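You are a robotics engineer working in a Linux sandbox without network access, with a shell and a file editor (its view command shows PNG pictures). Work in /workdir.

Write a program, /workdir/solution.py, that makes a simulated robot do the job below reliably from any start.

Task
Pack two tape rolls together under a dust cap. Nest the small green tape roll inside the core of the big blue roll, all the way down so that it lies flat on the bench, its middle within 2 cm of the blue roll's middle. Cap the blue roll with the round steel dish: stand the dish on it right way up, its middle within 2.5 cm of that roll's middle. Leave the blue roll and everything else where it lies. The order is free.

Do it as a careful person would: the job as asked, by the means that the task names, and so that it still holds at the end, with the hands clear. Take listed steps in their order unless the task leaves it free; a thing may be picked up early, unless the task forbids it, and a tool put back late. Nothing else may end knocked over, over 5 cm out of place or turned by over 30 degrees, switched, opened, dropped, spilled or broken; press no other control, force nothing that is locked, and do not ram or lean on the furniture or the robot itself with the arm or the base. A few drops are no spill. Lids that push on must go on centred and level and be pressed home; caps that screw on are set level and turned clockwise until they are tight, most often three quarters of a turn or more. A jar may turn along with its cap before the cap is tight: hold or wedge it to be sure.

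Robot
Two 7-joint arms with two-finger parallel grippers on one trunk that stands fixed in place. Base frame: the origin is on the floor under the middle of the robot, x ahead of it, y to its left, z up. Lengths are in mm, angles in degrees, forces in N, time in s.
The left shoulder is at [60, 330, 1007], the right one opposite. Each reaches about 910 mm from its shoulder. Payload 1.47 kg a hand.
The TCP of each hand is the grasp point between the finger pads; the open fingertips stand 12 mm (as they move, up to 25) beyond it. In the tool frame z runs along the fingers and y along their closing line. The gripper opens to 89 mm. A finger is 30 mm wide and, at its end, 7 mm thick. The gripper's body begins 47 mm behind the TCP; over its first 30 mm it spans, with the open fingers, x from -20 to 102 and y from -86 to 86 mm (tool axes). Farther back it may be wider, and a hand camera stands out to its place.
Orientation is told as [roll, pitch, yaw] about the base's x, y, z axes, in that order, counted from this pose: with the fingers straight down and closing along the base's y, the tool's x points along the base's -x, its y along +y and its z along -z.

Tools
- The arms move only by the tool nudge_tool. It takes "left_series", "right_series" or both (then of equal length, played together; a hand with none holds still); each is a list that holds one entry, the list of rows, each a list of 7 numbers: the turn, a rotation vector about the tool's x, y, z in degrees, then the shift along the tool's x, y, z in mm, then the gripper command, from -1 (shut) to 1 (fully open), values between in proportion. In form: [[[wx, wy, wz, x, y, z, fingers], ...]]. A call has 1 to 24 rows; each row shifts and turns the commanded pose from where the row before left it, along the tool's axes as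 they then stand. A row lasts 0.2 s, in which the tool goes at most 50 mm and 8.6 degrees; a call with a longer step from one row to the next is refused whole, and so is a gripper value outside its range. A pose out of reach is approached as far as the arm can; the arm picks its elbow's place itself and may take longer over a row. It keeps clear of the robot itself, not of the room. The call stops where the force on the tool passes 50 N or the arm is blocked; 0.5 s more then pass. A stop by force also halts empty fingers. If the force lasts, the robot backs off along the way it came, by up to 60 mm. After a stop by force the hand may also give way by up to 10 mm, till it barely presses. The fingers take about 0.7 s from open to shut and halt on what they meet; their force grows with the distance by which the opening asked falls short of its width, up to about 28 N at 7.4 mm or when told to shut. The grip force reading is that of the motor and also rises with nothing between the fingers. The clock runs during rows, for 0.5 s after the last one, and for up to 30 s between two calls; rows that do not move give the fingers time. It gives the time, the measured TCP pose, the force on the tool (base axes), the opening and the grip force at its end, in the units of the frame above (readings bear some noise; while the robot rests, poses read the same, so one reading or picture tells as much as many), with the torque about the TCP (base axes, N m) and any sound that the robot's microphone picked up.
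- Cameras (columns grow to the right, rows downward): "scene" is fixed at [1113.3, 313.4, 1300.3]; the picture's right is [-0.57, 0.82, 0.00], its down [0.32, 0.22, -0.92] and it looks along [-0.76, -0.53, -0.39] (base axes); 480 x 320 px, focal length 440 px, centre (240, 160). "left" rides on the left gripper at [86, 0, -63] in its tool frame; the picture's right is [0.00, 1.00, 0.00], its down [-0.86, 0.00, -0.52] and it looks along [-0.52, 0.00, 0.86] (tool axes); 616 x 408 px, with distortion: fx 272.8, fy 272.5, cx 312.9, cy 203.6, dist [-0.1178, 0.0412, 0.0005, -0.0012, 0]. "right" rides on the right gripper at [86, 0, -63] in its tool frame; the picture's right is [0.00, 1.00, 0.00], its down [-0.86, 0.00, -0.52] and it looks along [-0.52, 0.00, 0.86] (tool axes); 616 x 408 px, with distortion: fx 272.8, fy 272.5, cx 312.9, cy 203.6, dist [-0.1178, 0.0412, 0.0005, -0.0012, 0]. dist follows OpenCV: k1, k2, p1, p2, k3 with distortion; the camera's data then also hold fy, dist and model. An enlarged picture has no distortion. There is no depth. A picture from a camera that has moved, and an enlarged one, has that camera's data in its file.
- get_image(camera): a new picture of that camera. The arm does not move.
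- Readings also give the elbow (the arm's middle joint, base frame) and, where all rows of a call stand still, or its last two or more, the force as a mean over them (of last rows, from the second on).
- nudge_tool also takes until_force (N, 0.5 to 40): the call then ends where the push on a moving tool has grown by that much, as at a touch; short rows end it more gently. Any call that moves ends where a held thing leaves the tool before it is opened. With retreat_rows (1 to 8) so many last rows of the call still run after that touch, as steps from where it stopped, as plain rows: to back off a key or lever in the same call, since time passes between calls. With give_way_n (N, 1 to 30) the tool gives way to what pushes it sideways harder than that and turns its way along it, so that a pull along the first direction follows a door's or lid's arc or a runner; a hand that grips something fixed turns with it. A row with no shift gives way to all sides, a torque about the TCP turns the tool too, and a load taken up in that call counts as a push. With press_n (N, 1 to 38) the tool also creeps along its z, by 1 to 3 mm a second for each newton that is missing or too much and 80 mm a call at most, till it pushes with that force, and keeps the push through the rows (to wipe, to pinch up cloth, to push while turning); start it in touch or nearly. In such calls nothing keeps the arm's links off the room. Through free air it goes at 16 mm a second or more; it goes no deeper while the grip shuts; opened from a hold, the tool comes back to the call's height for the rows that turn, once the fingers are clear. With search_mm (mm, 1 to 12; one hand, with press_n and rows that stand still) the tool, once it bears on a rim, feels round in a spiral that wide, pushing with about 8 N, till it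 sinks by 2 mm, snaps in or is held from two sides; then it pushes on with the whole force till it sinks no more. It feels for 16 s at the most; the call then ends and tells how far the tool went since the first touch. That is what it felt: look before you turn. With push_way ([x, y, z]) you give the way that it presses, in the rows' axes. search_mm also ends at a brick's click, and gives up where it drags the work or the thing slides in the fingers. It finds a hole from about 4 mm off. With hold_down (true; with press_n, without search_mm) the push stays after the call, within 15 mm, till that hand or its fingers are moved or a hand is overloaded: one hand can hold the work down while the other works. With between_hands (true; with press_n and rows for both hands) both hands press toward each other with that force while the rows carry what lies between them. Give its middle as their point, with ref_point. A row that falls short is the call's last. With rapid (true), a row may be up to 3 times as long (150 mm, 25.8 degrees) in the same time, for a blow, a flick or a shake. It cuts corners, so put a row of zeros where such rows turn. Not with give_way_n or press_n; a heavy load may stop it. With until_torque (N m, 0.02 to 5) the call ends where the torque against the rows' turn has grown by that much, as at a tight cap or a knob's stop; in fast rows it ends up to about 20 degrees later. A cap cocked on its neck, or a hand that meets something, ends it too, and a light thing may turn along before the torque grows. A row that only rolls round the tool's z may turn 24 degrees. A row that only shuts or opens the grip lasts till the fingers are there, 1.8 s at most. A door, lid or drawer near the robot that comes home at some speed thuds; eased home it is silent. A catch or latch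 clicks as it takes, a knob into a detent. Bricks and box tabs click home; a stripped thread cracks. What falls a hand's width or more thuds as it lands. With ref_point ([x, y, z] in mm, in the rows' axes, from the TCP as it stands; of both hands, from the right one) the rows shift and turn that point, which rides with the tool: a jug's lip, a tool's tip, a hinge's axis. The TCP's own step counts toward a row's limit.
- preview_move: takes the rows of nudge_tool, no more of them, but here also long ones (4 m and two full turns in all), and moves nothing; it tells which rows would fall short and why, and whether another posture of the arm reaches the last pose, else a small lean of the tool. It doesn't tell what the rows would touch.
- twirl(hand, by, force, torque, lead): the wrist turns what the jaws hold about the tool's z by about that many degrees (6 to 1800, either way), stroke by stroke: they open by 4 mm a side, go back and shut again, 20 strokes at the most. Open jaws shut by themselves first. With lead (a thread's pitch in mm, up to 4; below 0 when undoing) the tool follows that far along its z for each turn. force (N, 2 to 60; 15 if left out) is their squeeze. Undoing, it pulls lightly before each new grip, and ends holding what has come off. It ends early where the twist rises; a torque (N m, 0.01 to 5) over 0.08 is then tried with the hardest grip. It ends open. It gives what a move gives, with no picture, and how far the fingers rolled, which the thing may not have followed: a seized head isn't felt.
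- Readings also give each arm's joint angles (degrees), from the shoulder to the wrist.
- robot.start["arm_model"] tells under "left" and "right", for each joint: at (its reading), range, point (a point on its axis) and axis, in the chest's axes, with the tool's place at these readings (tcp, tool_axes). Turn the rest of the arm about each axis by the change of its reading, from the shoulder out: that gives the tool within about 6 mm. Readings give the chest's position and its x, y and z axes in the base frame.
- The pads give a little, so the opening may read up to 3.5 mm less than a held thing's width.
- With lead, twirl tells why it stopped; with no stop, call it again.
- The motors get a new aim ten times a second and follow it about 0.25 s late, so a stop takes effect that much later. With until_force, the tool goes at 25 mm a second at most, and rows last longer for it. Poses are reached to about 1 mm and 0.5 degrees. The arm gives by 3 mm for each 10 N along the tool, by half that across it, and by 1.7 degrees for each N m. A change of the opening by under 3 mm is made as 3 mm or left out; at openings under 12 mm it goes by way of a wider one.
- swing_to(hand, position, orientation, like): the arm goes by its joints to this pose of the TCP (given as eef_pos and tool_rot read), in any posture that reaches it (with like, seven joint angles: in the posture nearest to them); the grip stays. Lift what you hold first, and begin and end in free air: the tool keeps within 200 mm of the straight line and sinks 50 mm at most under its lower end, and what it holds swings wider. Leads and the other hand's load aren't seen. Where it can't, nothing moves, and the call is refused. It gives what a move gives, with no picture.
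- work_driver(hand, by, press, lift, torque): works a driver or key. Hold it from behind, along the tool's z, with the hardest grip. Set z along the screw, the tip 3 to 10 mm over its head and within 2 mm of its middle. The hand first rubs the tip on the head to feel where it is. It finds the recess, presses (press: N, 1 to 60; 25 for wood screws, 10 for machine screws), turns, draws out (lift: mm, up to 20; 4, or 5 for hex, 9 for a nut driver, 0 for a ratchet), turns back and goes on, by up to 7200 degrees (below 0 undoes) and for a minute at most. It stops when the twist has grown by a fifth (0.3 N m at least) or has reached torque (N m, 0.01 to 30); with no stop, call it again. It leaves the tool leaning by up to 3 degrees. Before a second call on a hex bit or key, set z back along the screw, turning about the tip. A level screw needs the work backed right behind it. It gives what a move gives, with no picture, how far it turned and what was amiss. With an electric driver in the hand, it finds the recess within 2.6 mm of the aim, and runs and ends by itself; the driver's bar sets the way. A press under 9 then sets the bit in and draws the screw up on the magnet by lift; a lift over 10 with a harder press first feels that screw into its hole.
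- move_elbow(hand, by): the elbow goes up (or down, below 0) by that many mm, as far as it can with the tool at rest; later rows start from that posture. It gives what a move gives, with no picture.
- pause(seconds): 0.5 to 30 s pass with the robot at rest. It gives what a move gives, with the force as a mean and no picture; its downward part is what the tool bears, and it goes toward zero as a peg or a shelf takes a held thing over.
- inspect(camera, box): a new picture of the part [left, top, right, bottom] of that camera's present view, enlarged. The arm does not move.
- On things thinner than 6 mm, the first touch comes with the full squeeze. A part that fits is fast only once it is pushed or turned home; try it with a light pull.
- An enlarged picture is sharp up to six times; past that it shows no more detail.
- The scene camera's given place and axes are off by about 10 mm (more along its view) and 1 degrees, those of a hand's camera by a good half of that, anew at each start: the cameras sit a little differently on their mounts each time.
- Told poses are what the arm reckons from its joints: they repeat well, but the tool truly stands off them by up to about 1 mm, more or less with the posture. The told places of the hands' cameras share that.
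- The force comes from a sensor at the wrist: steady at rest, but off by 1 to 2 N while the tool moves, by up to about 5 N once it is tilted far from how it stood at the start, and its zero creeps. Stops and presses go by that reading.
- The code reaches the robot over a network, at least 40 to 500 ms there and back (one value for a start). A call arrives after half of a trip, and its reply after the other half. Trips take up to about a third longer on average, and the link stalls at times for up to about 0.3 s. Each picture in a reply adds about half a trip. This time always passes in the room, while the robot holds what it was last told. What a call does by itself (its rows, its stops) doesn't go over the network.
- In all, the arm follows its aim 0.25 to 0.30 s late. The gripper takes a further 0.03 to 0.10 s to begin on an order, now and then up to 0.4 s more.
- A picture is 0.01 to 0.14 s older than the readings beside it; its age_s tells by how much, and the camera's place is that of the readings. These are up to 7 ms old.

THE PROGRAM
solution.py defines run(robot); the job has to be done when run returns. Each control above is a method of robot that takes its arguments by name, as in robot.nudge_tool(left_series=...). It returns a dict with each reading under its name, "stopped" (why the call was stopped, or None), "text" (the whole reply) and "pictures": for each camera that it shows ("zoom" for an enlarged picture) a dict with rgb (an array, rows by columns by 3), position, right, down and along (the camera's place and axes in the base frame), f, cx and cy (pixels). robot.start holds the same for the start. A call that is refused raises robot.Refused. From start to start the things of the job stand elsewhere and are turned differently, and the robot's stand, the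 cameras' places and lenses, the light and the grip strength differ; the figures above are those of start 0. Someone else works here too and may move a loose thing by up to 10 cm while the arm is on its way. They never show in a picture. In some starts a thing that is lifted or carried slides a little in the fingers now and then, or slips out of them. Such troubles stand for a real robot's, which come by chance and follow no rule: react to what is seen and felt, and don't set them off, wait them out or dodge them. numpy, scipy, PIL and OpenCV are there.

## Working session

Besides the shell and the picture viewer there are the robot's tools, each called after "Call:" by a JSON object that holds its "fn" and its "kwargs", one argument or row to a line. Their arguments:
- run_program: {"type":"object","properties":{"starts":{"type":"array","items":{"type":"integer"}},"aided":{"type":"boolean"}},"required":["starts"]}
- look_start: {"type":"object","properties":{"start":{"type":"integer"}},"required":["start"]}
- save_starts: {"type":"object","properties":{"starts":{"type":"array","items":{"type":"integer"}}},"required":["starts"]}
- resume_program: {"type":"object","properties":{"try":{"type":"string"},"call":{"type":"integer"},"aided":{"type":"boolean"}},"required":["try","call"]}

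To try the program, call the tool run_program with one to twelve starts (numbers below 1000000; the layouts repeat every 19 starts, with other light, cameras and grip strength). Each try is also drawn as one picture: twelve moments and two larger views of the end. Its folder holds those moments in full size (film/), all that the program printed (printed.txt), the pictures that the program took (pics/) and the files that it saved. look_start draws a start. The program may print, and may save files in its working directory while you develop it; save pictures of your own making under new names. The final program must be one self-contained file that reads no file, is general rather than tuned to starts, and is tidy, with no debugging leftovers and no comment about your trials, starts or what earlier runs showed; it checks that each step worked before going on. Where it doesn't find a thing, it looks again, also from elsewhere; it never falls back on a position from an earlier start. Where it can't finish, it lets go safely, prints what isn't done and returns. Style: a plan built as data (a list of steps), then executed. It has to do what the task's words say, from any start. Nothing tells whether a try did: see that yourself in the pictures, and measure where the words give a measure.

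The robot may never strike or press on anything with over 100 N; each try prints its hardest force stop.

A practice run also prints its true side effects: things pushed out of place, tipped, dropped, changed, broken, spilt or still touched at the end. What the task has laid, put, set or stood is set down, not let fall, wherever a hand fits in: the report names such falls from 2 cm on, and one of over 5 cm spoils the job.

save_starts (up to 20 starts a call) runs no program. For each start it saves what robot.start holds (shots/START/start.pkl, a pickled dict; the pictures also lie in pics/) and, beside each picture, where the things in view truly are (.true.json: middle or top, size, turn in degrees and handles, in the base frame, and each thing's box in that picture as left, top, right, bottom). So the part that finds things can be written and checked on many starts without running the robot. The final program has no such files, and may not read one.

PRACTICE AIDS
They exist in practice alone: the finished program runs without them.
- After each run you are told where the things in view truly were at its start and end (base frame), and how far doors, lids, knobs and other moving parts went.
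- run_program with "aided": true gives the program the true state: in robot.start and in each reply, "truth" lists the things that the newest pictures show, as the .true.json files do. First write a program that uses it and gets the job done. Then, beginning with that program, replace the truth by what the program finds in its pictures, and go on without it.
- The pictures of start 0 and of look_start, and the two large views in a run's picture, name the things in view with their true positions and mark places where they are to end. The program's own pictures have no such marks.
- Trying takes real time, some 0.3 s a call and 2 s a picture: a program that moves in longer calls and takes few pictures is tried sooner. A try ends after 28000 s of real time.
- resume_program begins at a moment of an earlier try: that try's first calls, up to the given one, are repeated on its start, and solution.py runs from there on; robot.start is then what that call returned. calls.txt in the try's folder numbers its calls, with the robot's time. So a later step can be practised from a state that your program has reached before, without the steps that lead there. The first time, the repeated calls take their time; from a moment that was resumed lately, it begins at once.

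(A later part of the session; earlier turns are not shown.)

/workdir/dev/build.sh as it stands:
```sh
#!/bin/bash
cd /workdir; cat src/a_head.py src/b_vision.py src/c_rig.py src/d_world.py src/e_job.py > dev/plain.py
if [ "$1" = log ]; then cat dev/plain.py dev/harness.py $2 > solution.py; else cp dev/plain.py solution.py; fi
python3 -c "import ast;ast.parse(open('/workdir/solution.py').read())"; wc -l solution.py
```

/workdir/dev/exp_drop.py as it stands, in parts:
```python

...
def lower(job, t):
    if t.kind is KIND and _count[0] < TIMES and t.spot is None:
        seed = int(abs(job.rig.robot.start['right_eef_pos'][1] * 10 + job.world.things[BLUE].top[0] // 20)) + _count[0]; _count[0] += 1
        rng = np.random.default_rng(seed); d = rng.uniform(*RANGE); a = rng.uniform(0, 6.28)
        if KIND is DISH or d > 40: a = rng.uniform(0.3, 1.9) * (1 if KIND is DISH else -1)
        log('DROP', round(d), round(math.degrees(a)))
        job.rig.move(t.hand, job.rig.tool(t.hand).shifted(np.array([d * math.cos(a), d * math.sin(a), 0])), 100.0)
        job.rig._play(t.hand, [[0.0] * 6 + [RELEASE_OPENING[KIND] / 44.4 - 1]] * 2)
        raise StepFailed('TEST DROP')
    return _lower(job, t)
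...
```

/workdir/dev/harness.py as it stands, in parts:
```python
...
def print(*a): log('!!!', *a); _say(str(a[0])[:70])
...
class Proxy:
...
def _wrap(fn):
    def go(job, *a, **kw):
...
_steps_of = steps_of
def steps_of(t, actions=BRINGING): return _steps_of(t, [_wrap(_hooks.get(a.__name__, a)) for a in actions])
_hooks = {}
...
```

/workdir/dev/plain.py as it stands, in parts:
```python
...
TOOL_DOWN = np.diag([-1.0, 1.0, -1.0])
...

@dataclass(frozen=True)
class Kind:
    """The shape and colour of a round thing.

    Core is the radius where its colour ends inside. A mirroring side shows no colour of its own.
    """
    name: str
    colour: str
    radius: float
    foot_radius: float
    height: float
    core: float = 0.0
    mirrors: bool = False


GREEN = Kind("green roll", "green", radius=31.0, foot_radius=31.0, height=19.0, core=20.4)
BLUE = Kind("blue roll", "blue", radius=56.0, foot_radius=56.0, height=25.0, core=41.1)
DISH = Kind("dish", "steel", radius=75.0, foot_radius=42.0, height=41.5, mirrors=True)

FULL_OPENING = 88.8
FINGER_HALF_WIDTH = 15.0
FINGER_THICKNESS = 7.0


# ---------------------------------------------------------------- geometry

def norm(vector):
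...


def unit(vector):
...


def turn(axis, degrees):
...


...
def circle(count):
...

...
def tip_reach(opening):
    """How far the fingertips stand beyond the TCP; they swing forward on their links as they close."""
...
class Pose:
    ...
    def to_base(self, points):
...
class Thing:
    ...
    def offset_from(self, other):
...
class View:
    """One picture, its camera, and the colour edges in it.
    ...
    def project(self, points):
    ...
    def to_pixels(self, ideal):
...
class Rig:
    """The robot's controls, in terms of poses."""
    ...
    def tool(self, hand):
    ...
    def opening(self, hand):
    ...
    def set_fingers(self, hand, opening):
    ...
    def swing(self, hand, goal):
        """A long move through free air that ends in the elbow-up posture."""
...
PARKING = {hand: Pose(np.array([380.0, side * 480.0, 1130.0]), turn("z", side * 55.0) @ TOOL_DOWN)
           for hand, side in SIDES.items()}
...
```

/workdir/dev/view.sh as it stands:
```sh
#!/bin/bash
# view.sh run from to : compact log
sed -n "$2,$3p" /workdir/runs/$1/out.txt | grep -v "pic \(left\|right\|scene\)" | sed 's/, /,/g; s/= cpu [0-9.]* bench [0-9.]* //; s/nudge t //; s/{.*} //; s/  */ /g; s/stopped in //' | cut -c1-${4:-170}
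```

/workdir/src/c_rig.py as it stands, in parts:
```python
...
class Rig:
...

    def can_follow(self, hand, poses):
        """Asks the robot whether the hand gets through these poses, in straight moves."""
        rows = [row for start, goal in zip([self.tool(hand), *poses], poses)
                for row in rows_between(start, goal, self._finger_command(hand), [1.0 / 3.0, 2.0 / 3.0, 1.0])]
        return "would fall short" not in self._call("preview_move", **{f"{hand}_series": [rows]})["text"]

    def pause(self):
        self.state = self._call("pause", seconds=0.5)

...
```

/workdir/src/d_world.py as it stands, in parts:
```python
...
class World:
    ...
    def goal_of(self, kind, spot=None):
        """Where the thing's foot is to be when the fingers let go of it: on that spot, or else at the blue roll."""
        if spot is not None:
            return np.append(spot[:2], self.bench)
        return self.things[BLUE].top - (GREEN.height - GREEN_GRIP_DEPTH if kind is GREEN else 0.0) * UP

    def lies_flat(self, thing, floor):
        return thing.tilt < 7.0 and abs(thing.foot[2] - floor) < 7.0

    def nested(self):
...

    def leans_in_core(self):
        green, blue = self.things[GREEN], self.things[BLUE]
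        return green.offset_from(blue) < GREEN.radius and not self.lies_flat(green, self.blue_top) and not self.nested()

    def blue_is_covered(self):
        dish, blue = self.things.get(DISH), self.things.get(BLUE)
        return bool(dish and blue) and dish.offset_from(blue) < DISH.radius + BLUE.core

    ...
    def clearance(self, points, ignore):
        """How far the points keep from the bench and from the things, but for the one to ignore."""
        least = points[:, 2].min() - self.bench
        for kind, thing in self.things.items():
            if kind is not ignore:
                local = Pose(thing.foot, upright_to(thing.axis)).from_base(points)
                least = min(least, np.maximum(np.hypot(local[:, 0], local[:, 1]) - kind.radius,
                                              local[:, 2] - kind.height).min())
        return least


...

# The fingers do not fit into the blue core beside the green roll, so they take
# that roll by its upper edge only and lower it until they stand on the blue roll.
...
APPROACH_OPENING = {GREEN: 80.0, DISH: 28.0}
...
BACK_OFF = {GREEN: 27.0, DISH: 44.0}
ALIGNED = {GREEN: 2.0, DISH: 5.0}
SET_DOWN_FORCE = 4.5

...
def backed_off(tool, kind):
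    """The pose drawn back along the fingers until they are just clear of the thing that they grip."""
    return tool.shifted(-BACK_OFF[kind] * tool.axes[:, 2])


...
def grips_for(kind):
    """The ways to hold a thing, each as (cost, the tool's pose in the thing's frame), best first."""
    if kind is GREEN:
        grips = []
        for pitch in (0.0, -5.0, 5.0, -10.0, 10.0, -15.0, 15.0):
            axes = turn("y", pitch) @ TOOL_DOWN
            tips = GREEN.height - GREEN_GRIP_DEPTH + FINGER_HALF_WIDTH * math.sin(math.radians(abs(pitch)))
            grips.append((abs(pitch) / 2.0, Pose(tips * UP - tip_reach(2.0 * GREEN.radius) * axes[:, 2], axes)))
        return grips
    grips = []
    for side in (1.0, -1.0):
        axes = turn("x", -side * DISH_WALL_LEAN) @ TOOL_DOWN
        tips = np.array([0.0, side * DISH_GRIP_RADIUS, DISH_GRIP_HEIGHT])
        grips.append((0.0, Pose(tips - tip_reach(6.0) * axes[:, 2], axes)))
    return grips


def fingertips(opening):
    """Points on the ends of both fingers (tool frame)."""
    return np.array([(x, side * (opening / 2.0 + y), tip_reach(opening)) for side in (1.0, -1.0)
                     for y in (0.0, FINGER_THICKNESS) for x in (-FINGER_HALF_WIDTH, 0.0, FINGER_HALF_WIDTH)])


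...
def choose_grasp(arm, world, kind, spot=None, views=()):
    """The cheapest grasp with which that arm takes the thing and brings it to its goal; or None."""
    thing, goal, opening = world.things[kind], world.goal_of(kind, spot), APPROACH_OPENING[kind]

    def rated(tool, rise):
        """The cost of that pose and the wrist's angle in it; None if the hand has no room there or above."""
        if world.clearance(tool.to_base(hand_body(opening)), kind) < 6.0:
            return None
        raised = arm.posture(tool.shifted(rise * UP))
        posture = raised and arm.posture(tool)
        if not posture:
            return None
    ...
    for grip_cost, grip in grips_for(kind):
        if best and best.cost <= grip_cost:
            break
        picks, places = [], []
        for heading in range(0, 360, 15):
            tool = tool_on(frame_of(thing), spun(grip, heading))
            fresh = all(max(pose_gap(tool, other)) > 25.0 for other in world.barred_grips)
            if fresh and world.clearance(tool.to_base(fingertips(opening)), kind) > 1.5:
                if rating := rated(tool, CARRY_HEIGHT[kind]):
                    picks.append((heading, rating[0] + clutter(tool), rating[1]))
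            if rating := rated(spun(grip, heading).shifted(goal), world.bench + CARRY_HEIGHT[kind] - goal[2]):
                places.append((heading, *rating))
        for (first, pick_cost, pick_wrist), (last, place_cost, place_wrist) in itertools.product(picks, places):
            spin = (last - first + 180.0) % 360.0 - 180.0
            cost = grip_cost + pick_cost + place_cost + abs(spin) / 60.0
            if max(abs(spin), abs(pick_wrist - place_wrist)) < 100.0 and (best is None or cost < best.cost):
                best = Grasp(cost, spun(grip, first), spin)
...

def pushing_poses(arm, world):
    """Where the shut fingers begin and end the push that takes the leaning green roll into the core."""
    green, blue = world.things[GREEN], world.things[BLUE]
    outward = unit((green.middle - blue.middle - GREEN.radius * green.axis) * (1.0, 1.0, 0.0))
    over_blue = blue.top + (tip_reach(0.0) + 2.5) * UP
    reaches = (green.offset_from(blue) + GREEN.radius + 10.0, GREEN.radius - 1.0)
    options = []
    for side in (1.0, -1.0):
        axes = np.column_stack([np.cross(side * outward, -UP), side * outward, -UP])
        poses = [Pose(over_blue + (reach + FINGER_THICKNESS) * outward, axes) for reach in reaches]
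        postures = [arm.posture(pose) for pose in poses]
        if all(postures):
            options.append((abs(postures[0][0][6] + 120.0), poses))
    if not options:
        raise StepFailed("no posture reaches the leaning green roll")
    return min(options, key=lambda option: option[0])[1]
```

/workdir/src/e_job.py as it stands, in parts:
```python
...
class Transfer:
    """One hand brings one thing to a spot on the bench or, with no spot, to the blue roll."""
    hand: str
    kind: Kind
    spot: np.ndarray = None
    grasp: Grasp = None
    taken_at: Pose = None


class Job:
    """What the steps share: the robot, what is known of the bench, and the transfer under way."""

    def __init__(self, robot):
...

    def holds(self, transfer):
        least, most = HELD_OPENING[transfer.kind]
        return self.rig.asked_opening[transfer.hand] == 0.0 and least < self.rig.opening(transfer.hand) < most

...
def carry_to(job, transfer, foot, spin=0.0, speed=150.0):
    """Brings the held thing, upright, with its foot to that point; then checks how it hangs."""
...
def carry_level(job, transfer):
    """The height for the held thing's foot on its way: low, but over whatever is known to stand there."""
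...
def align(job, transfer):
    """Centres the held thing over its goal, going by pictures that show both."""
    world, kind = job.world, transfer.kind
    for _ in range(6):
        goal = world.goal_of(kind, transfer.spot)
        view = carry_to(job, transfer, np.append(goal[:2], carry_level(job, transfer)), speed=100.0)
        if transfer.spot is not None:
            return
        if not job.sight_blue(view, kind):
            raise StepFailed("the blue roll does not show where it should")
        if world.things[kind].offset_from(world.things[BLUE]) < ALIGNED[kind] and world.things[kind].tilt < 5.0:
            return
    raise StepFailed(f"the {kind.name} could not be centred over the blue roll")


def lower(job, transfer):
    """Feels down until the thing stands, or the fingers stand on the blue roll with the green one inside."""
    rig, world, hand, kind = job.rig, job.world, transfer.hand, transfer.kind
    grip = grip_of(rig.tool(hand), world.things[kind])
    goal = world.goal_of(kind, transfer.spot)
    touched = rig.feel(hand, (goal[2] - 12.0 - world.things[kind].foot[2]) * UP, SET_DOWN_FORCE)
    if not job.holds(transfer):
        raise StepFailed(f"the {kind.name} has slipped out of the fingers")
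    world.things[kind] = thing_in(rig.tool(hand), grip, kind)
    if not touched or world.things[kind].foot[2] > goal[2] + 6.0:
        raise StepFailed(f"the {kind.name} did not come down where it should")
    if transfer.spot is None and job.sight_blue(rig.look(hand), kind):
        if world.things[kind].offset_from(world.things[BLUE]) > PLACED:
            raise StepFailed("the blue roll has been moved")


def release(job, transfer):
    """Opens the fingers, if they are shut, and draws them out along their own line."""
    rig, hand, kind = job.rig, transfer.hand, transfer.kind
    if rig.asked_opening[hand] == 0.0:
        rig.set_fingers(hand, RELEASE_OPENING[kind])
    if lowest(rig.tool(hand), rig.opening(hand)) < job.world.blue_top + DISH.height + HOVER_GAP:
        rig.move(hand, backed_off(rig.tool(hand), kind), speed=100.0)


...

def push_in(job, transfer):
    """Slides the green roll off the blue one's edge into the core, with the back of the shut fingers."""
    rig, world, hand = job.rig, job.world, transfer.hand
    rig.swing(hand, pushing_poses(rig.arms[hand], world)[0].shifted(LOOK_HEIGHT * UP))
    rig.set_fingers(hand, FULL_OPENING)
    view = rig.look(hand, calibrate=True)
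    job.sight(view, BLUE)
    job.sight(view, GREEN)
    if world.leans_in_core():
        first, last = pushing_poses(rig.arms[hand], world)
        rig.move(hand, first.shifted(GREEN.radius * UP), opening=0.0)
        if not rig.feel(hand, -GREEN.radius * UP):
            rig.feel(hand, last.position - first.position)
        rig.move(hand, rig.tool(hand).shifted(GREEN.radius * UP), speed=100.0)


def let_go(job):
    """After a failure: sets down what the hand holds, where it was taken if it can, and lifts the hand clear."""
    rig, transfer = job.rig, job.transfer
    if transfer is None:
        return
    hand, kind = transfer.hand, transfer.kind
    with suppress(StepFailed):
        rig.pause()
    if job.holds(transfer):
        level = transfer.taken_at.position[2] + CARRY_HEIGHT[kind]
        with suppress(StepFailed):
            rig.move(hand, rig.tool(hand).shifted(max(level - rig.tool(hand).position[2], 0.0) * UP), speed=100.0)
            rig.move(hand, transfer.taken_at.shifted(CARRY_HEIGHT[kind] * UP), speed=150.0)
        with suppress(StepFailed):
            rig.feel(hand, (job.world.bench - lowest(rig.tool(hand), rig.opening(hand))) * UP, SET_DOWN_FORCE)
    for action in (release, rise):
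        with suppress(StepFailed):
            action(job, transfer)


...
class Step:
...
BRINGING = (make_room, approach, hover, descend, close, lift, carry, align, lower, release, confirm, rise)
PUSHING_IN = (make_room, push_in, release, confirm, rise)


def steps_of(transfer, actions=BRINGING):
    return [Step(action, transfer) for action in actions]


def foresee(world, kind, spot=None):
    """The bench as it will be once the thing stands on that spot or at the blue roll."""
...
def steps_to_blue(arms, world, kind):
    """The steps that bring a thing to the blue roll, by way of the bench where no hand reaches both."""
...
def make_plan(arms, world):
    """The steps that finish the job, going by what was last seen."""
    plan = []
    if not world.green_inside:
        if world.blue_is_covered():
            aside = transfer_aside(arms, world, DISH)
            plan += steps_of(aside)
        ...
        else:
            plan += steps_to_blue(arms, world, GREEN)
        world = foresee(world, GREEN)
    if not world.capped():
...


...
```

View /workdir/runs/011_start23/film.png

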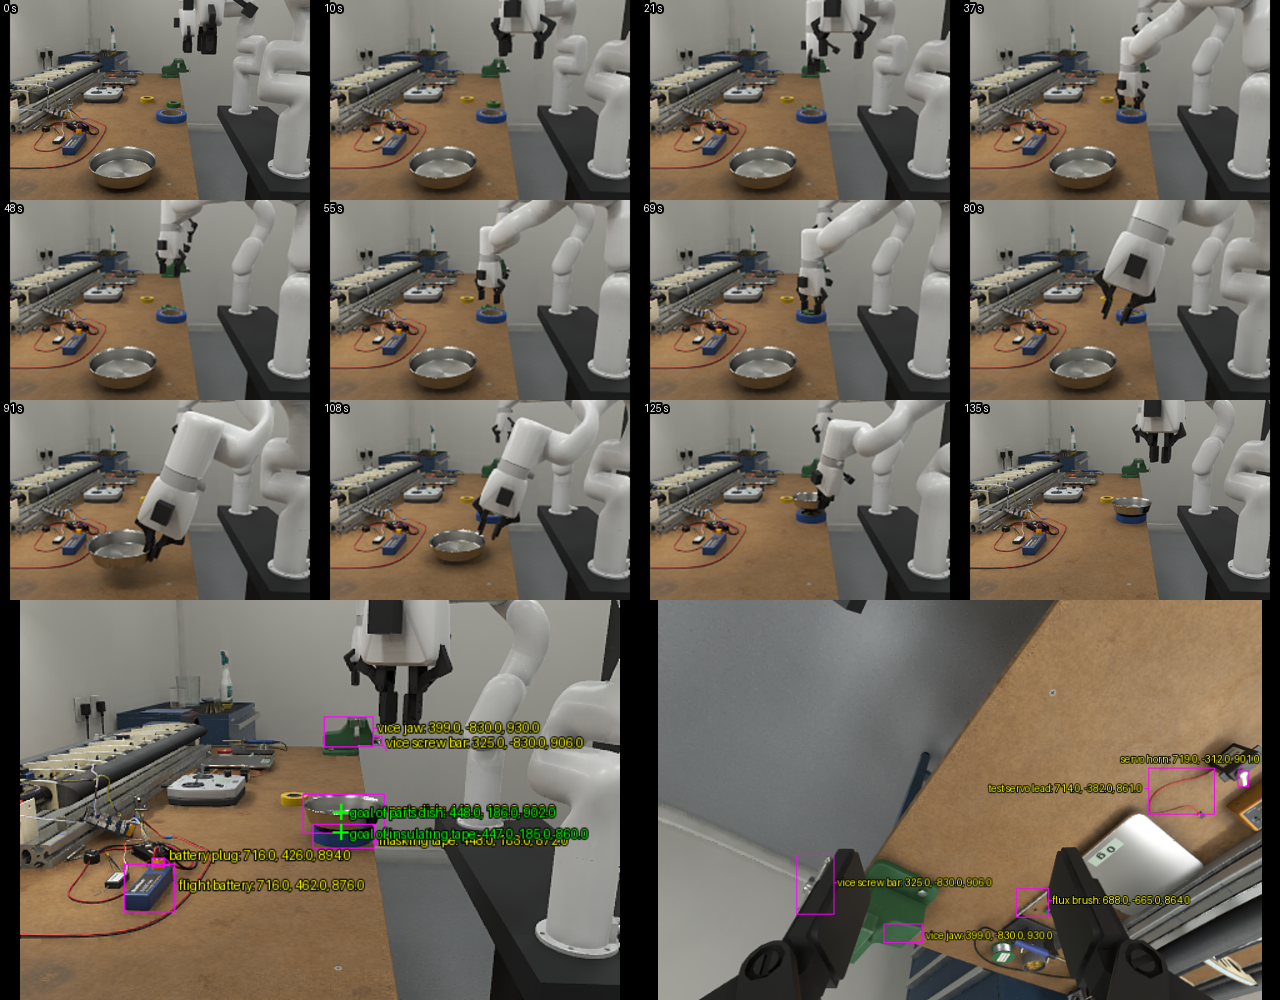

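```bash
cd /workdir; dev/view.sh 011_start23 1 260 175 | sed -n 8,110p
```

```text
 6 13.2 r [439.6,7.1,1017.4] [0,0,-15] F [-0.3,0.3,0.1] o 80.0 0.1 s[553,615,881] b[447,185,872] g[437,7,869] 
 | s [ 1.5 0.6 -2.6] t0 s1.00 | b [-0.3 -0.8 -1.8] t0 s0.94 | g [ 1.5 -1. -1.8] t0 s0.97 (np.float64(0.1),0.0)
> hover right green roll
 8 15.8 r [438.0,5.6,912.8] [0,0,-15] F [0.1,0.2,0.5] o 80.0 0.1 s[553,615,881] b[447,185,872] g[451,57,870] 
 | s [ 1.5 0.6 -2.6] t0 s1.00 | b [-0.3 -0.8 -1.8] t0 s0.94 | g [ 0.5 -0. -1.8] t0 s0.78
!!! Setback: the green roll has been moved.
> let_go
 11 19.0 r [438.3,5.3,940.0] [0,0,-15] F [-0.1,0.2,-0.1] o 80.0 0.0 s[553,615,881] b[447,185,872] g[456,76,869] 
 12 20.6 r [437.8,5.4,1023.4] [0,0,-15] F [0.0,0.4,0.3] o 80.0 0.0 s[553,615,881] b[447,185,872] g[456,76,869] 
 | s [ 1.5 0.6 -2.6] t0 s1.00 | b [-0.3 -0.8 -1.8] t0 s0.94 | g [ 0.5 -0. -1.8] t0 s0.78
> survey
 | s [ 1.5 0.6 -2.6] t0 s1.00 | b [-0.3 -0.8 -1.8] t0 s0.94 | g [ 0.5 -0. -1.8] t0 s0.78
> make_room left green roll
 16 swing t 26.7 r [379.3,-480.0,1130.1] [0,0,-55] F [-0.1,0.3,-0.1] o 80.0 0.0 s[553,615,881] b[447,185,872] g[456,76,869] 
 | s [ 1.5 0.6 -2.6] t0 s1.00 | b [-0.3 -0.8 -1.8] t0 s0.94 | g [ 0.5 -0. -1.8] t0 s0.78
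> approach left green roll
 17 swing t 28.8 l [456.2,75.3,1015.3] [0,0,45] F [-0.1,0.5,-0.5] o 88.8 0.1 s[553,615,881] b[447,185,872] g[456,76,869] 
 18 30.2 l [456.9,75.4,1015.3] [0,0,45] F [0.2,0.3,-0.2] o 80.0 0.2 s[553,615,881] b[447,185,872] g[456,76,869] 
 | s [ 1.5 0.6 -0.4] t0 s1.00 | b [ 0.9 -0.4 0.4] t0 s0.90 | g [1. 0. 0.4] t0 s0.94 (np.float64(0.3),0.0)
> hover left green roll
 20 33.2 l [456.4,76.2,914.2] [0,0,45] F [0.6,0.2,0.6] o 80.0 0.0 s[553,615,881] b[447,185,872] g[456,76,869] 
 | s [ 1.5 0.6 -0.4] t0 s1.00 | b [ 0.9 -0.4 0.4] t0 s0.90 | g [ 0.4 -0.4 0.4] t0 s0.93
> descend left green roll
 22 36.9 l [456.3,75.6,875.7] [0,0,45] F [0.1,0.0,0.9] o 80.0 0.5 s[553,615,881] b[447,185,872] g[456,76,869] ["row 12 (left hand): TOUCH; the commanded pose now lies on the r
 23 38.1 l [455.9,75.9,887.9] [0,0,45] F [0.2,0.1,0.0] o 80.0 0.0 s[553,615,881] b[447,185,872] g[456,76,869] 
 | s [1.5 0.6 0. ] t0 s1.00 | b [ 0.9 -0.4 0.8] t0 s0.90 | g [-0.1 -0.8 0.8] t0 s0.89
> close left green roll
 25 40.1 l [455.9,75.8,887.8] [0,0,45] F [0.2,-0.1,0.0] o 62.1 28.2 s[553,615,881] b[447,185,872] g[456,76,870] 
 | s [1.5 0.6 0. ] t0 s1.00 | b [ 0.9 -0.4 0.8] t0 s0.90 | g [-0.1 -0.8 -0.2] t0 s0.89
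> lift left green roll
 26 41.8 l [456.2,76.2,925.1] [0,0,45] F [0.2,-0.1,-0.4] o 20.3 3.1 s[553,615,881] b[447,185,872] g[457,76,869] ['row 3 (left hand): the held thing left the tool; the commande
 | s [1.5 0.6 0. ] t0 s1.00 | b [ 0.9 -0.4 0.8] t0 s0.90 | g [-1.1 -0.8 0.8] t0 s0.89
!!! Setback: the move was stopped: row 3 (left hand): the held thing left the tool; the commanded pose is now the measured one.
> let_go
 28 44.9 l [456.6,76.1,925.1] [0,0,45] F [0.3,0.2,0.0] o 72.0 0.0 s[553,615,881] b[447,185,872] g[457,76,869] 
 29 46.2 l [456.0,76.3,952.2] [0,0,45] F [0.0,-0.1,-0.2] o 72.0 0.0 s[553,615,881] b[447,185,872] g[457,76,869] 
 30 47.8 l [455.9,76.1,1028.7] [0,0,45] F [-0.1,-0.3,0.2] o 72.0 0.1 s[553,615,881] b[447,185,872] g[457,76,869] 
 | s [1.5 0.6 0. ] t0 s1.00 | b [ 0.9 -0.4 0.8] t0 s0.90 | g [-1.1 -0.8 0.8] t0 s0.89
> survey
 | s [-5.5 21.3 0. ] t0 s0.92 | b [ 0.9 -0.4 0.8] t0 s0.90 | g [-1.1 -0.8 0.8] t0 s0.89
> make_room left green roll
 | s [-5.5 21.3 0. ] t0 s0.92 | b [ 0.9 -0.4 0.8] t0 s0.90 | g [-1.1 -0.8 0.8] t0 s0.89
> approach left green roll
 34 swing t 51.7 l [455.7,75.1,1018.2] [0,0,45] F [-0.2,0.2,-0.1] o 72.0 0.1 s[553,615,881] b[447,185,872] g[457,76,869] 
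 35 53.1 l [456.2,75.1,1018.0] [0,0,45] F [0.2,0.0,0.2] o 80.0 0.0 s[553,615,881] b[447,185,872] g[457,76,869] 
 | s [-5.5 21.3 0. ] t0 s0.92 | b [ 0.9 -0.4 0.8] t0 s0.90 | g [1.6 0.2 0.8] t0 s0.96 (np.float64(0.3),0.0)
> hover left green roll
 37 55.4 l [457.5,76.0,914.7] [0,0,45] F [-0.3,0.3,0.0] o 80.0 0.1 s[553,615,881] b[447,185,872] g[457,76,869] 
 | s [-5.5 21.3 0. ] t0 s0.92 | b [ 0.9 -0.4 0.8] t0 s0.90 | g [ 0.6 -0.5 0.8] t0 s0.93
> descend left green roll
 39 58.1 l [458.4,75.1,888.3] [0,0,45] F [0.2,0.0,-0.1] o 80.0 0.1 s[553,615,881] b[447,185,872] g[457,76,869] 
 | s [-5.5 21.3 0. ] t0 s0.92 | b [ 0.9 -0.4 0.8] t0 s0.90 | g [ 0.3 -0.9 0.8] t0 s0.92
> close left green roll
 41 60.1 l [458.6,75.1,888.8] [0,0,45] F [-0.1,-0.1,0.2] o 60.8 27.6 s[553,615,881] b[447,185,872] g[458,75,870] 
 | s [-5.5 21.3 0. ] t0 s0.92 | b [ 0.9 -0.4 0.8] t0 s0.90 | g [-0.7 0.1 -0.2] t0 s0.92
> lift left green roll
 42 61.6 l [457.7,75.2,925.6] [0,0,45] F [0.0,0.1,-0.2] o 60.8 27.6 s[553,615,881] b[447,185,872] g[457,75,906] 
 | s [-5.5 21.3 0. ] t0 s0.92 | b [ 0.9 -0.4 0.8] t0 s0.90 | g [ 0.3 -0. -1.5] t0 s0.79
> carry left green roll
 44 63.2 l [456.5,88.3,926.5] [0,0,45] F [0.1,0.3,-0.4] o 60.8 28.0 s[553,615,881] b[447,185,872] g[456,88,907] 
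 | s [-5.5 21.3 0. ] t0 s0.92 | b [ 0.2 -1.5 0.8] t0 s0.65 | g [ 0.5 -0.2 -0.6] t0 s0.81
> align left green roll
 46 66.2 l [447.8,184.5,927.7] [0,0,45] F [0.4,0.1,-0.5] o 60.5 27.1 s[553,615,881] b[447,185,872] g[448,184,902]/1 
 | s [-5.5 21.3 0. ] t0 s0.92 | b [ 0.2 -0.7 0.8] t0 s0.64 | g [ 0.7 -0.2 -1. ] t0 s0.86
> lower left green roll
 48 69.2 l [448.4,183.7,906.2] [0,0,45] F [-0.2,0.0,1.0] o 60.5 27.1 s[553,615,881] b[448,185,872] g[448,184,880]/1 ["row 7 (left hand): TOUCH; the commanded pose now lies on 
 | s [-5.5 21.3 0. ] t0 s0.92 | b [-0.2 -1.2 0.8] t0 s0.76 | g [ 0.3 -1. -0.5] t0 s0.00
> release left green roll
 50 71.0 l [447.6,183.8,906.2] [0,0,45] F [0.3,0.0,0.1] o 72.3 0.2 s[553,615,881] b[448,185,872] g[446,186,869] 
 51 72.4 l [448.0,184.0,933.2] [0,0,45] F [0.0,-0.1,0.0] o 72.3 0.1 s[553,615,881] b[448,185,872] g[446,186,869] 
 | s [-5.5 21.3 0. ] t0 s0.92 | b [-0.2 -1.2 0.8] t0 s0.76 | g [ 2.3 -3. 10.5] t0 s0.00
> confirm left green roll
 | s [-5.5 21.3 0. ] t0 s0.92 | b [ 0.1 -1. 0.8] t0 s0.97 | g [ 0.1 -0.3 0.8] t0 s0.83
> rise left green roll
 53 74.4 l [447.1,184.4,1027.9] [0,0,45] F [-0.2,-0.3,-0.3] o 72.3 0.1 s[553,615,881] b[448,185,872] g[446,186,869] 
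 | s [-5.5 21.3 0. ] t0 s0.92 | b [ 0.1 -1. 0.8] t0 s0.97 | g [ 0.1 -0.3 0.8] t0 s0.83
> make_room left dish
 | s [-5.5 21.3 0. ] t0 s0.92 | b [ 0.1 -1. 0.8] t0 s0.97 | g [ 0.1 -0.3 0.8] t0 s0.83
> approach left dish
 54 swing t 77.6 l [477.2,636.0,1026.4] [-20,0,90] F [0.0,-0.2,-0.1] o 72.3 0.0 s[553,615,881] b[448,185,872] g[446,186,869] 
 55 80.4 l [477.2,636.0,1026.4] [-20,0,90] F [-0.2,-0.3,-0.1] o 28.5 0.0 s[553,615,881] b[448,185,872] g[446,186,869] 
 | s [0.3 2.4 0. ] t0 s1.00 | b [ 0.1 -1. 0.8] t0 s0.97 | g [ 0.1 -0.3 0.8] t0 s0.83 (np.float64(3.4),-45.0)
> hover left dish
 57 82.8 l [471.0,639.0,937.1] [-20,0,75] F [0.0,0.0,0.6] o 28.5 0.0 s[553,615,881] b[448,185,872] g[446,186,869] 
 | s [0.1 1.6 0. ] t0 s0.78 | b [ 0.1 -1. 0.8] t0 s0.97 | g [ 0.1 -0.3 0.8] t0 s0.83
> descend left dish
 59 86.3 l [486.2,634.9,897.5] [-20,0,75] F [-0.1,-0.4,0.0] o 28.5 0.1 s[553,615,881] b[448,185,872] g[446,186,869] 
 | s [0.6 1.2 0. ] t0 s0.69 | b [ 0.1 -1. 0.8] t0 s0.97 | g [ 0.1 -0.3 0.8] t0 s0.83
> close left dish
 61 89.7 l [486.1,634.9,897.6] [-20,0,75] F [0.5,-1.4,-0.1] o 6.4 28.2 s[554,616,881] b[448,185,872] g[446,186,869] 
 | s [-0.4 0.2 0. ] t0 s0.69 | b [ 0.1 -1. 0.8] t0 s0.97 | g [ 0.1 -0.3 0.8] t0 s0.83
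> lift left dish
 62 91.4 l [485.5,635.8,941.9] [-20,0,75] F [-0.2,0.0,-3.1] o 6.1 27.9 s[554,617,925]/1 b[448,185,872] g[446,186,869] 
 | s [0.9 0.7 0. ] t0 s0.53 | b [ 0.1 -1. 0.8] t0 s0.97 | g [ 0.1 -0.3 0.8] t0 s0.83
> carry left dish
 64 94.7 l [457.2,456.2,941.3] [-20,0,43] F [-0.1,-0.3,0.1] o 0.0 20.3 s[536,494,881] b[448,185,872] g[446,186,869] ['row 9 (left hand): the held thing left the tool; the comm
 | s [ 17.9 124.7 44. ] t0 s0.53 | b [ 0.1 -1. 0.8] t0 s0.97 | g [ 0.1 -0.3 0.8] t0 s0.83
!!! Setback: the move was stopped: row 9 (left hand): the held thing left the tool; the commanded pose is now the measured one.
> let_go
 66 97.6 l [457.3,456.2,941.3] [-20,0,43] F [-0.3,-0.5,-0.4] o 24.0 0.0 s[536,494,881] b[448,185,872] g[446,186,869] 
 67 99.2 l [447.3,467.4,982.8] [-20,0,44] F [0.0,-0.2,-0.4] o 24.0 0.1 s[536,494,881] b[448,185,872] g[446,186,869] 
 | s [ 17.9 124.7 44. ] t0 s0.53 | b [ 0.1 -1. 0.8] t0 s0.97 | g [ 0.1 -0.3 0.8] t0 s0.83
> survey
```

```bash
cd /workdir; ls runs/011_start23/film; python3 -c "
from PIL import Image
import glob
f=sorted(glob.glob('runs/011_start23/film/*'))
print([Image.open(x).size for x in f][:14])
"; sed -n 1,40p dev/meas.py; ls runs/002_start0 runs/003_start0
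```

```text
00_0s.png
01_10s.png
02_21s.png
03_37s.png
04_48s.png
05_55s.png
06_69s.png
07_80s.png
08_91s.png
09_108s.png
10_125s.png
11_135s.png
[(640, 400), (640, 400), (640, 400), (640, 400), (640, 400), (640, 400), (640, 400), (640, 400), (640, 400), (640, 400), (640, 400), (640, 400)]
import pickle, numpy as np, cv2
log=dict(pickle.load(open('runs/002_start0/log.pkl','rb')))
def proj(p,P):
    d=P-p['position']; z=d@p['along']; x=d@p['right']/z; y=d@p['down']/z
    if 'dist' in p:
        k1,k2,p1,p2,k3=p['dist']; r=x*x+y*y; k=1+k1*r+k2*r*r
        x,y=x*k+2*p1*x*y+p2*(r+2*x*x),y*k+p1*(r+2*y*y)+2*p2*x*y
    return p['f']*x+p['cx'],p.get('fy',p['f'])*y+p['cy']
def ortho(p,c,z,half,res):
    a=np.arange(-half,half,res); X,Y=np.meshgrid(a+c[0],a+c[1],indexing='ij')
    u,v=proj(p,np.stack([X,Y,0*X+z],-1))
    return cv2.remap(p['rgb'],u.astype('f')-.5,v.astype('f')-.5,cv2.INTER_LINEAR)
def circ(P):
    A=np.c_[2*P,np.ones(len(P))]; s=np.linalg.lstsq(A,(P**2).sum(1),rcond=None)[0]; return s[:2],np.sqrt(s[2]+s[0]**2+s[1]**2)
for name,c,z,ch in (('gz',(522,-286),879,1),('bz',(661,-270),885,2),('bz2',(661,-270),885,2)):
    p=log[name]['pictures']['zoom']; o=ortho(p,c,z,70,.1).astype(float)
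    m=(o[...,ch]>o[...,0]*1.1).astype('uint8')
    cs,hh=cv2.findContours(m,cv2.RETR_CCOMP,cv2.CHAIN_APPROX_NONE)
    inner=max([k for k,q in zip(cs,hh[0]) if q[3]>=0],key=cv2.contourArea)[:,0,::-1]*.1-70
    cc,r=circ(inner); print(name,'centre off',cc,'core outer r',r)
    for ang in (0,45,90,180,270,315):
        rr=np.arange(10,65,.1); pts=(cc+rr[:,None]*[np.cos(np.radians(ang)),np.sin(np.radians(ang))]+70)/.1
        v=o[pts[:,0].astype(int),pts[:,1].astype(int)]
        g=np.linalg.norm(v[4:]-v[:-4],axis=1)
        from scipy.signal import find_peaks
        k,_=find_peaks(g,height=18,distance=12); print('  ',ang,np.round(rr[k+2],1))
p=log['dz']['pictures']['zoom']
outs=[]
for z in (902,862):
    o=ortho(p,(630,59),z,90,.25); 
    for r in (55,60,65,70,75):
        for a in range(0,360,10): cv2.circle(o,(int(360+r*4*np.cos(np.radians(a))),int(360+r*4*np.sin(np.radians(a)))),1,(255,0,0),-1)
    outs.append(o)
cv2.imwrite('/tmp/a.png',np.hstack(outs)[...,::-1])
runs/002_start0:
calls.txt
film
film.png
log.pkl
pics
printed.txt
solution.py

runs/003_start0:
calls.txt
film
film.png
log.pkl
pics
printed.txt
solution.py
```

```bash
cd /workdir; cat > dev/exp.py <<'EOF'

def run(robot):
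    rig = Rig(robot); out = []
    rig.swing('right', PARKING['right'])
    rig.swing('left', Pose(np.array([640.0, 0.0, 1080.0]), turn('z', 35.0) @ TOOL_DOWN))
    for o in (20.0, 0.0):
        rig.set_fingers('left', o)
        v = View(robot.start['pictures']['scene'])
        c = v.to_pixels(v.project(rig.tool('left').position[None] + [0, 0, 5]))[0]
        r = robot.inspect(camera='scene', box=[int(c[0] - 42), int(c[1] - 28), int(c[0] + 42), int(c[1] + 28)])
        out.append((r['pictures']['zoom'], rig.tool('left').position, rig.tool('left').axes, rig.opening('left')))
    pickle.dump(out, open('fing.pkl', 'wb'))
EOF
dev/build.sh log dev/exp.py
```

```text
1333 solution.py
```

Call:
{"fn": "run_program", "kwargs": {
  "starts": [25],
  "aided": true
}}

```text
start 25: the program ran to its end; ended at 7 s after 6 calls; force stops 0; side effects: none; picture: runs/012_start25/film.png
truly, at the start (base frame, mm): insulating tape middle [559.0, -114.0, 869.0], turned 25.0 degrees; bench front top [620.0, 175.0, 860.0], turned -90.0 degrees; parts dish middle [593.0, 388.0, 881.0], turned -70.0 degrees; masking tape middle [531.0, 31.0, 872.0], turned -90.0 degrees; insulating tape middle [660.0, -133.0, 869.0], turned -90.0 degrees
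truly, at the end (base frame, mm): insulating tape middle [559.0, -114.0, 869.0], turned 25.0 degrees; bench front top [620.0, 175.0, 860.0], turned -90.0 degrees; parts dish middle [593.0, 388.0, 881.0], turned -70.0 degrees; masking tape middle [531.0, 31.0, 872.0], turned -90.0 degrees; insulating tape middle [660.0, -133.0, 869.0], turned -90.0 degrees; transmitter switch middle [829.0, -95.0, 905.0], turned to -12.0 degrees (shut -12.0, open 12.0); flap lever middle [879.0, -104.0, 922.0], turned to -25.0 degrees (shut -25.0, open 25.0); aileron trim knob middle [832.0, -205.0, 910.0], turned to -0.0 degrees (shut -90.0, open 90.0); radio transmitter middle [886.0, -150.0, 885.0], turned -90.0 degrees; red supply lead middle [896.0, 164.0, 880.0]; black supply lead middle [899.0, 162.0, 880.0]; black heat-shrink middle [903.0, 200.0, 904.0], turned -90.0 degrees; black battery lead middle [848.0, 265.0, 871.0]; blue aileron signal wire middle [916.0, 180.0, 889.0]; aileron stick middle [892.0, -196.0, 925.0], turned to 0.0 degrees (shut 0.0, open 25.0); red battery lead middle [851.0, 273.0, 871.0]
truly, parts that move: transmitter switch turns from -12 (shut) to 12 (open) degrees: -12 at the start, -12 to -12 on the way, -12 at the end; flap lever turns from -25 (shut) to 25 (open) degrees: -25 at the start, -25 to -25 on the way, -25 at the end; aileron trim knob turns from -90 (shut) to 90 (open) degrees: -0 at the start, -0 to -0 on the way, -0 at the end; aileron stick turns from 0 (shut) to 25 (open) degrees: 0 at the start, 0 to 0 on the way, 0 at the end
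```

```bash
cd /workdir; cat > /tmp/f.py <<'EOF'
import pickle,sys,numpy as np,cv2
exec(open('/workdir/dev/plain.py').read())
outs=[]
for p,pos,ax,o in pickle.load(open('/workdir/runs/012_start25/fing.pkl','rb')):
    v=View(p); res=0.125
    Y,Z=np.meshgrid(np.arange(-40,40,res),np.arange(-40,36,res))
    sx=np.sign((v.position-pos)@ax[:,0])
    P=Pose(pos,ax).to_base(np.stack([0*Y+15*sx,Y,Z],-1))
    px=v.to_pixels(v.project(P)).astype('f')
    im=cv2.remap(p['rgb'],px[...,0],px[...,1],cv2.INTER_LINEAR)
    im=(255*(im/255.)**0.5).astype('uint8')
    for y in range(-40,40,5):
        for z in range(-40,36,5): cv2.circle(im,(int((y+40)/res),int((z+40)/res)),1,(255,0,0),-1)
    outs.append(im); print(o,tip_reach(o),sx)
cv2.imwrite('/tmp/g.png',np.hstack(outs)[...,::-1])
EOF
python3 /tmp/f.py
```

```text
19.7 24.9828672199136 1.0
0.0 24.26620480470129 1.0
```

View /tmp/g.png

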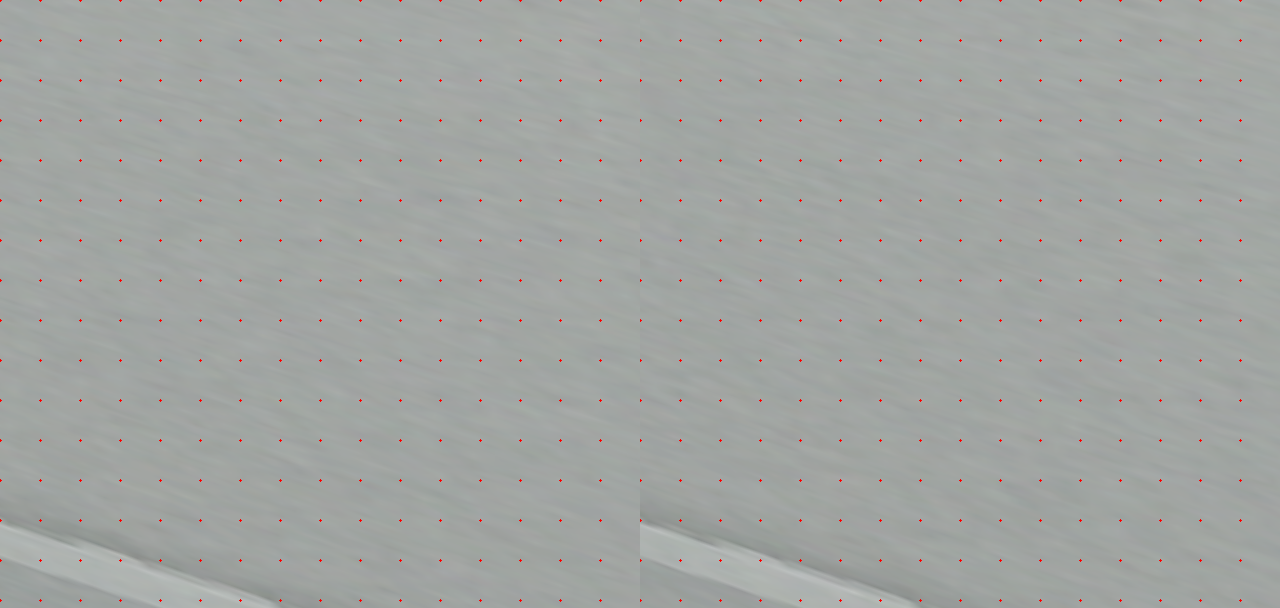

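```bash
cd /workdir; ls runs/012_start25/pics; python3 -c "
import pickle
from PIL import Image
import glob
o=pickle.load(open('runs/012_start25/fing.pkl','rb'))
p,pos,ax,op=o[0]; print({k:v for k,v in p.items() if k!='rgb'},p['rgb'].shape,pos)
a=Image.fromarray(p['rgb']); a.thumbnail((640,400)); b=Image.open(sorted(glob.glob('runs/012_start25/film/*'))[-1])
im=Image.new('RGB',(1280,400)); im.paste(a,(0,0)); im.paste(b,(640,0)); im.save('/tmp/g.png')
"
```

```text
000_left.json
000_left.png
000_right.json
000_right.png
000_scene.json
000_scene.png
005_zoom.json
005_zoom.png
007_zoom.json
007_zoom.png
{'position': array([ 919.9, -852.9, 1381.4]), 'right': array([0.8945, 0.4471, 0.    ]), 'down': array([ 0.1583, -0.3168, -0.9352]), 'along': array([-0.4181,  0.8365, -0.3542]), 'f': 2512.0, 'cx': -5.7, 'cy': 308.6, 'age_s': 0.115} (320, 480, 3) [ 587.7   29.5 1079.9]
```

View /tmp/g.png

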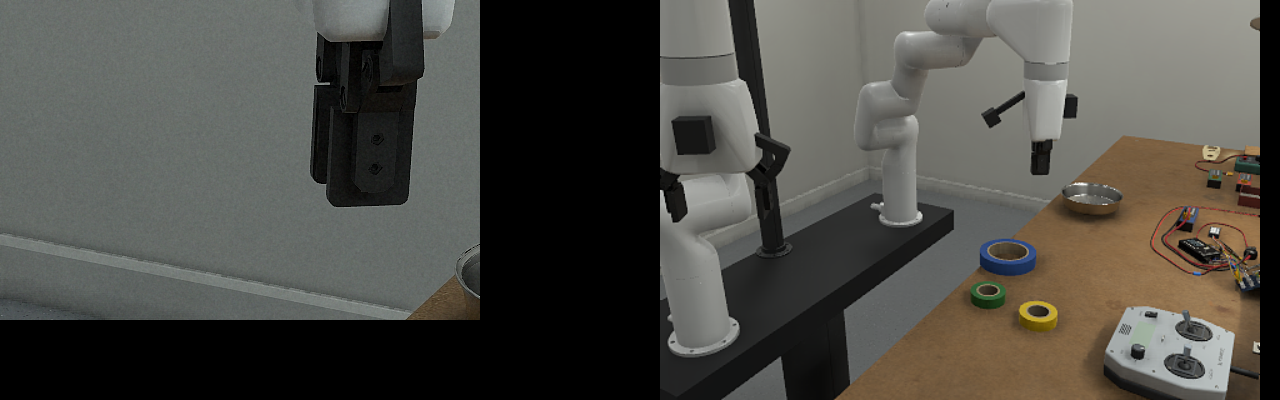

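```bash
cd /workdir; cp -r src dev/src_across; python3 - <<'EOF'
import re
def sub(path, old, new, count=1):
    s=open(path).read(); assert old in s, (path, old); open(path,'w').write(s.replace(old,new) if count==0 else s.replace(old,new,count))
def cut(path, first, last, new=''):
    s=open(path).read(); i=s.index(first); j=s.index(last,i) if last else len(s); open(path,'w').write(s[:i]+new+s[j:])
W='src/d_world.py'; J='src/e_job.py'; R='src/c_rig.py'
cut(R,'    def can_follow','    def pause')
cut(W,"        return self.things[BLUE].top - (GREEN.height","\n\n    def lies_flat","        return self.things[BLUE].foot if kind is GREEN else self.things[BLUE].top")
sub(W,'''"""Where the thing's foot is to be when the fingers let go of it: on that spot, or else at the blue roll."""''','''"""Where the thing's foot is to stand: on that spot of the bench, or else in or on the blue roll."""''')
cut(W,'    def leans_in_core','    def blue_is_covered')
sub(W,'''                least = min(least, np.maximum(np.hypot(local[:, 0], local[:, 1]) - kind.radius,
                                              local[:, 2] - kind.height).min())
''','''                radii = np.hypot(local[:, 0], local[:, 1])
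                least = min(least, np.max([radii - kind.radius, kind.core - radii, local[:, 2] - kind.height], axis=0).min())
''')
cut(W,'# The fingers do not fit into','SET_DOWN_FORCE','''@dataclass(frozen=True)
class Pinch:
    """How a thing is pinched by its wall, one finger inside and one outside."""
    radius: float            # where the fingertips meet, from the thing's axis
    height: float            # and over its foot
    lean: float              # the fingers lean as the wall does, so that the thing hangs level
    pitches: tuple           # how far they may be tipped along the wall, for reach
    approach_opening: float
    held_opening: tuple      # the least and the most that a sound grip reads
    release_opening: float
    back_off: float          # the way along the fingers that takes them clear of the thing
    carry_height: float      # of its foot over the bench
    off_centre: float        # how far off the blue roll's middle it goes, to leave room for the outer finger
    tolerance: float         # how well it is aimed before it is lowered


PINCHES = {
    GREEN: Pinch(radius=22.4, height=4.0, lean=0.0, pitches=(0.0, -6.0, 6.0, -12.0, 12.0),
                 approach_opening=36.0, held_opening=(9.0, 22.0), release_opening=23.0,
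                 back_off=27.0, carry_height=37.0, off_centre=5.5, tolerance=1.5),
    DISH: Pinch(radius=61.5, height=13.0, lean=20.0, pitches=(0.0,),
                approach_opening=28.0, held_opening=(1.5, 14.0), release_opening=24.0,
                back_off=44.0, carry_height=44.0, off_centre=0.0, tolerance=5.0),
}
''')
sub(W,'-BACK_OFF[kind] *','-PINCHES[kind].back_off *')
cut(W,'    if kind is GREEN:\n        grips = []','\n\ndef fingertips','''    pinch, grips = PINCHES[kind], []
    for pitch, side in itertools.product(pinch.pitches, (1.0, -1.0)):
        axes = turn("y", pitch) @ turn("x", -side * pinch.lean) @ TOOL_DOWN
        tips = np.array([0.0, side * pinch.radius, pinch.height + FINGER_HALF_WIDTH * abs(math.sin(math.radians(pitch)))])
        grips.append((abs(pitch) / 2.0, Pose(tips - tip_reach(np.mean(pinch.held_opening)) * axes[:, 2], axes)))
    return grips
''')
sub(W,'''    thing, goal, opening = world.things[kind], world.goal_of(kind, spot), APPROACH_OPENING[kind]
''','''    thing, goal = world.things[kind], world.goal_of(kind, spot)
    opening, carry_height = PINCHES[kind].approach_opening, PINCHES[kind].carry_height
''')
sub(W,'CARRY_HEIGHT[kind]','carry_height',0)
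cut(W,'\n\ndef pushing_poses',None)
sub(J,'''    taken_at: Pose = None
''','''    taken_at: Pose = None

    @property
    def pinch(self):
        return PINCHES[self.kind]
''')
sub(J,'HELD_OPENING[transfer.kind]','transfer.pinch.held_opening')
sub(J,'APPROACH_OPENING[kind]','transfer.pinch.approach_opening')
sub(J,'RELEASE_OPENING[kind]','transfer.pinch.release_opening')
sub(J,'CARRY_HEIGHT[kind]','transfer.pinch.carry_height',0)
sub(J,'''    def holds(self, transfer):''','''    def aim(self, transfer):
        """Where the held thing's foot is to go."""
        from_fingers = (self.world.things[transfer.kind].middle - self.rig.tool(transfer.hand).position) * (1.0, 1.0, 0.0)
        return self.world.goal_of(transfer.kind, transfer.spot) + transfer.pinch.off_centre * unit(from_fingers)

    def holds(self, transfer):''')
sub(J,'''        goal = world.goal_of(kind, transfer.spot)
        view = carry_to(job, transfer, np.append(goal[:2], carry_level(job, transfer)), speed=100.0)''','''        view = carry_to(job, transfer, np.append(job.aim(transfer)[:2], carry_level(job, transfer)), speed=100.0)''')
sub(J,'''        if world.things[kind].offset_from(world.things[BLUE]) < ALIGNED[kind] and world.things[kind].tilt < 5.0:''','''        held = world.things[kind]
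        if norm((held.foot - job.aim(transfer))[:2]) < transfer.pinch.tolerance and held.tilt < 5.0:''')
sub(J,'"""Feels down until the thing stands, or the fingers stand on the blue roll with the green one inside."""','"""Feels down until the thing stands."""')
cut(J,'def push_in','def let_go')
sub(J,'PUSHING_IN = (make_room, push_in, release, confirm, rise)\n','')
sub(J,'''def steps_of(transfer, actions=BRINGING):
    return [Step(action, transfer) for action in actions]''','''def steps_of(transfer):
    return [Step(action, transfer) for action in BRINGING]''')
cut(J,'        if world.leans_in_core():','        world = foresee(world, GREEN)','        plan += steps_to_blue(arms, world, GREEN)\n')
sub(J,'''    hand, kind = transfer.hand, transfer.kind
    with suppress(StepFailed):
        rig.pause()''','''    hand = transfer.hand
    with suppress(StepFailed):
        rig.pause()''')
H='dev/harness.py'
sub(H,'''def steps_of(t, actions=BRINGING): return _steps_of(t, [_wrap(_hooks.get(a.__name__, a)) for a in actions])''','''def steps_of(t): return [Step(_wrap(_hooks.get(s.action.__name__, s.action)), t) for s in _steps_of(t)]''')
sub('dev/exp_drop.py','RELEASE_OPENING[KIND]','t.pinch.release_opening')
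EOF
dev/build.sh log; cat dev/off2.py
```

```text
1285 solution.py
# planning with displaced things
exec(open('/workdir/dev/lib.py').read())
src=open('/workdir/dev/data.py').read(); exec(src[src.index('def start_truth'):])
class Fake:
    class Refused(Exception): pass
    def __init__(s,i): s.start=pickle.load(open(f'/workdir/shots/{i}/start.pkl','rb'))
    def get_image(s,camera): return {'pictures':{camera:s.start['pictures'][camera]}}
rng=np.random.default_rng(0)
for i in map(int,sys.argv[1:]):
    job=Job(Fake(i)); T=start_truth(i); survey(job,False); w=job.world; w.set_bench(860.); o=''
    for trial in range(7):
        w.things={k:Thing(k,T[k]+k.height/2*UP) for k in T}
        if trial:
            k=(GREEN,DISH,BLUE)[trial%3]
            while True:
                a=rng.uniform(0,6.28); p=w.things[k].top+100*np.array([math.cos(a),math.sin(a),0])
                if all(norm((p-t.top)[:2])>k.radius+t.kind.radius+5 for t in w.things.values() if t.kind is not k) and 420<p[0]<760: break
            w.things[k]=Thing(k,p)
        try: pl=make_plan(job.rig.arms,w); o+=' '+''.join(s.transfer.hand[0]+('*' if s.transfer.spot is not None else '') for s in pl if s.action is make_room)
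        except StepFailed as e: o+=f' FAIL({k.name} {p.round()} {e})'
    print(i,o,flush=True)
```

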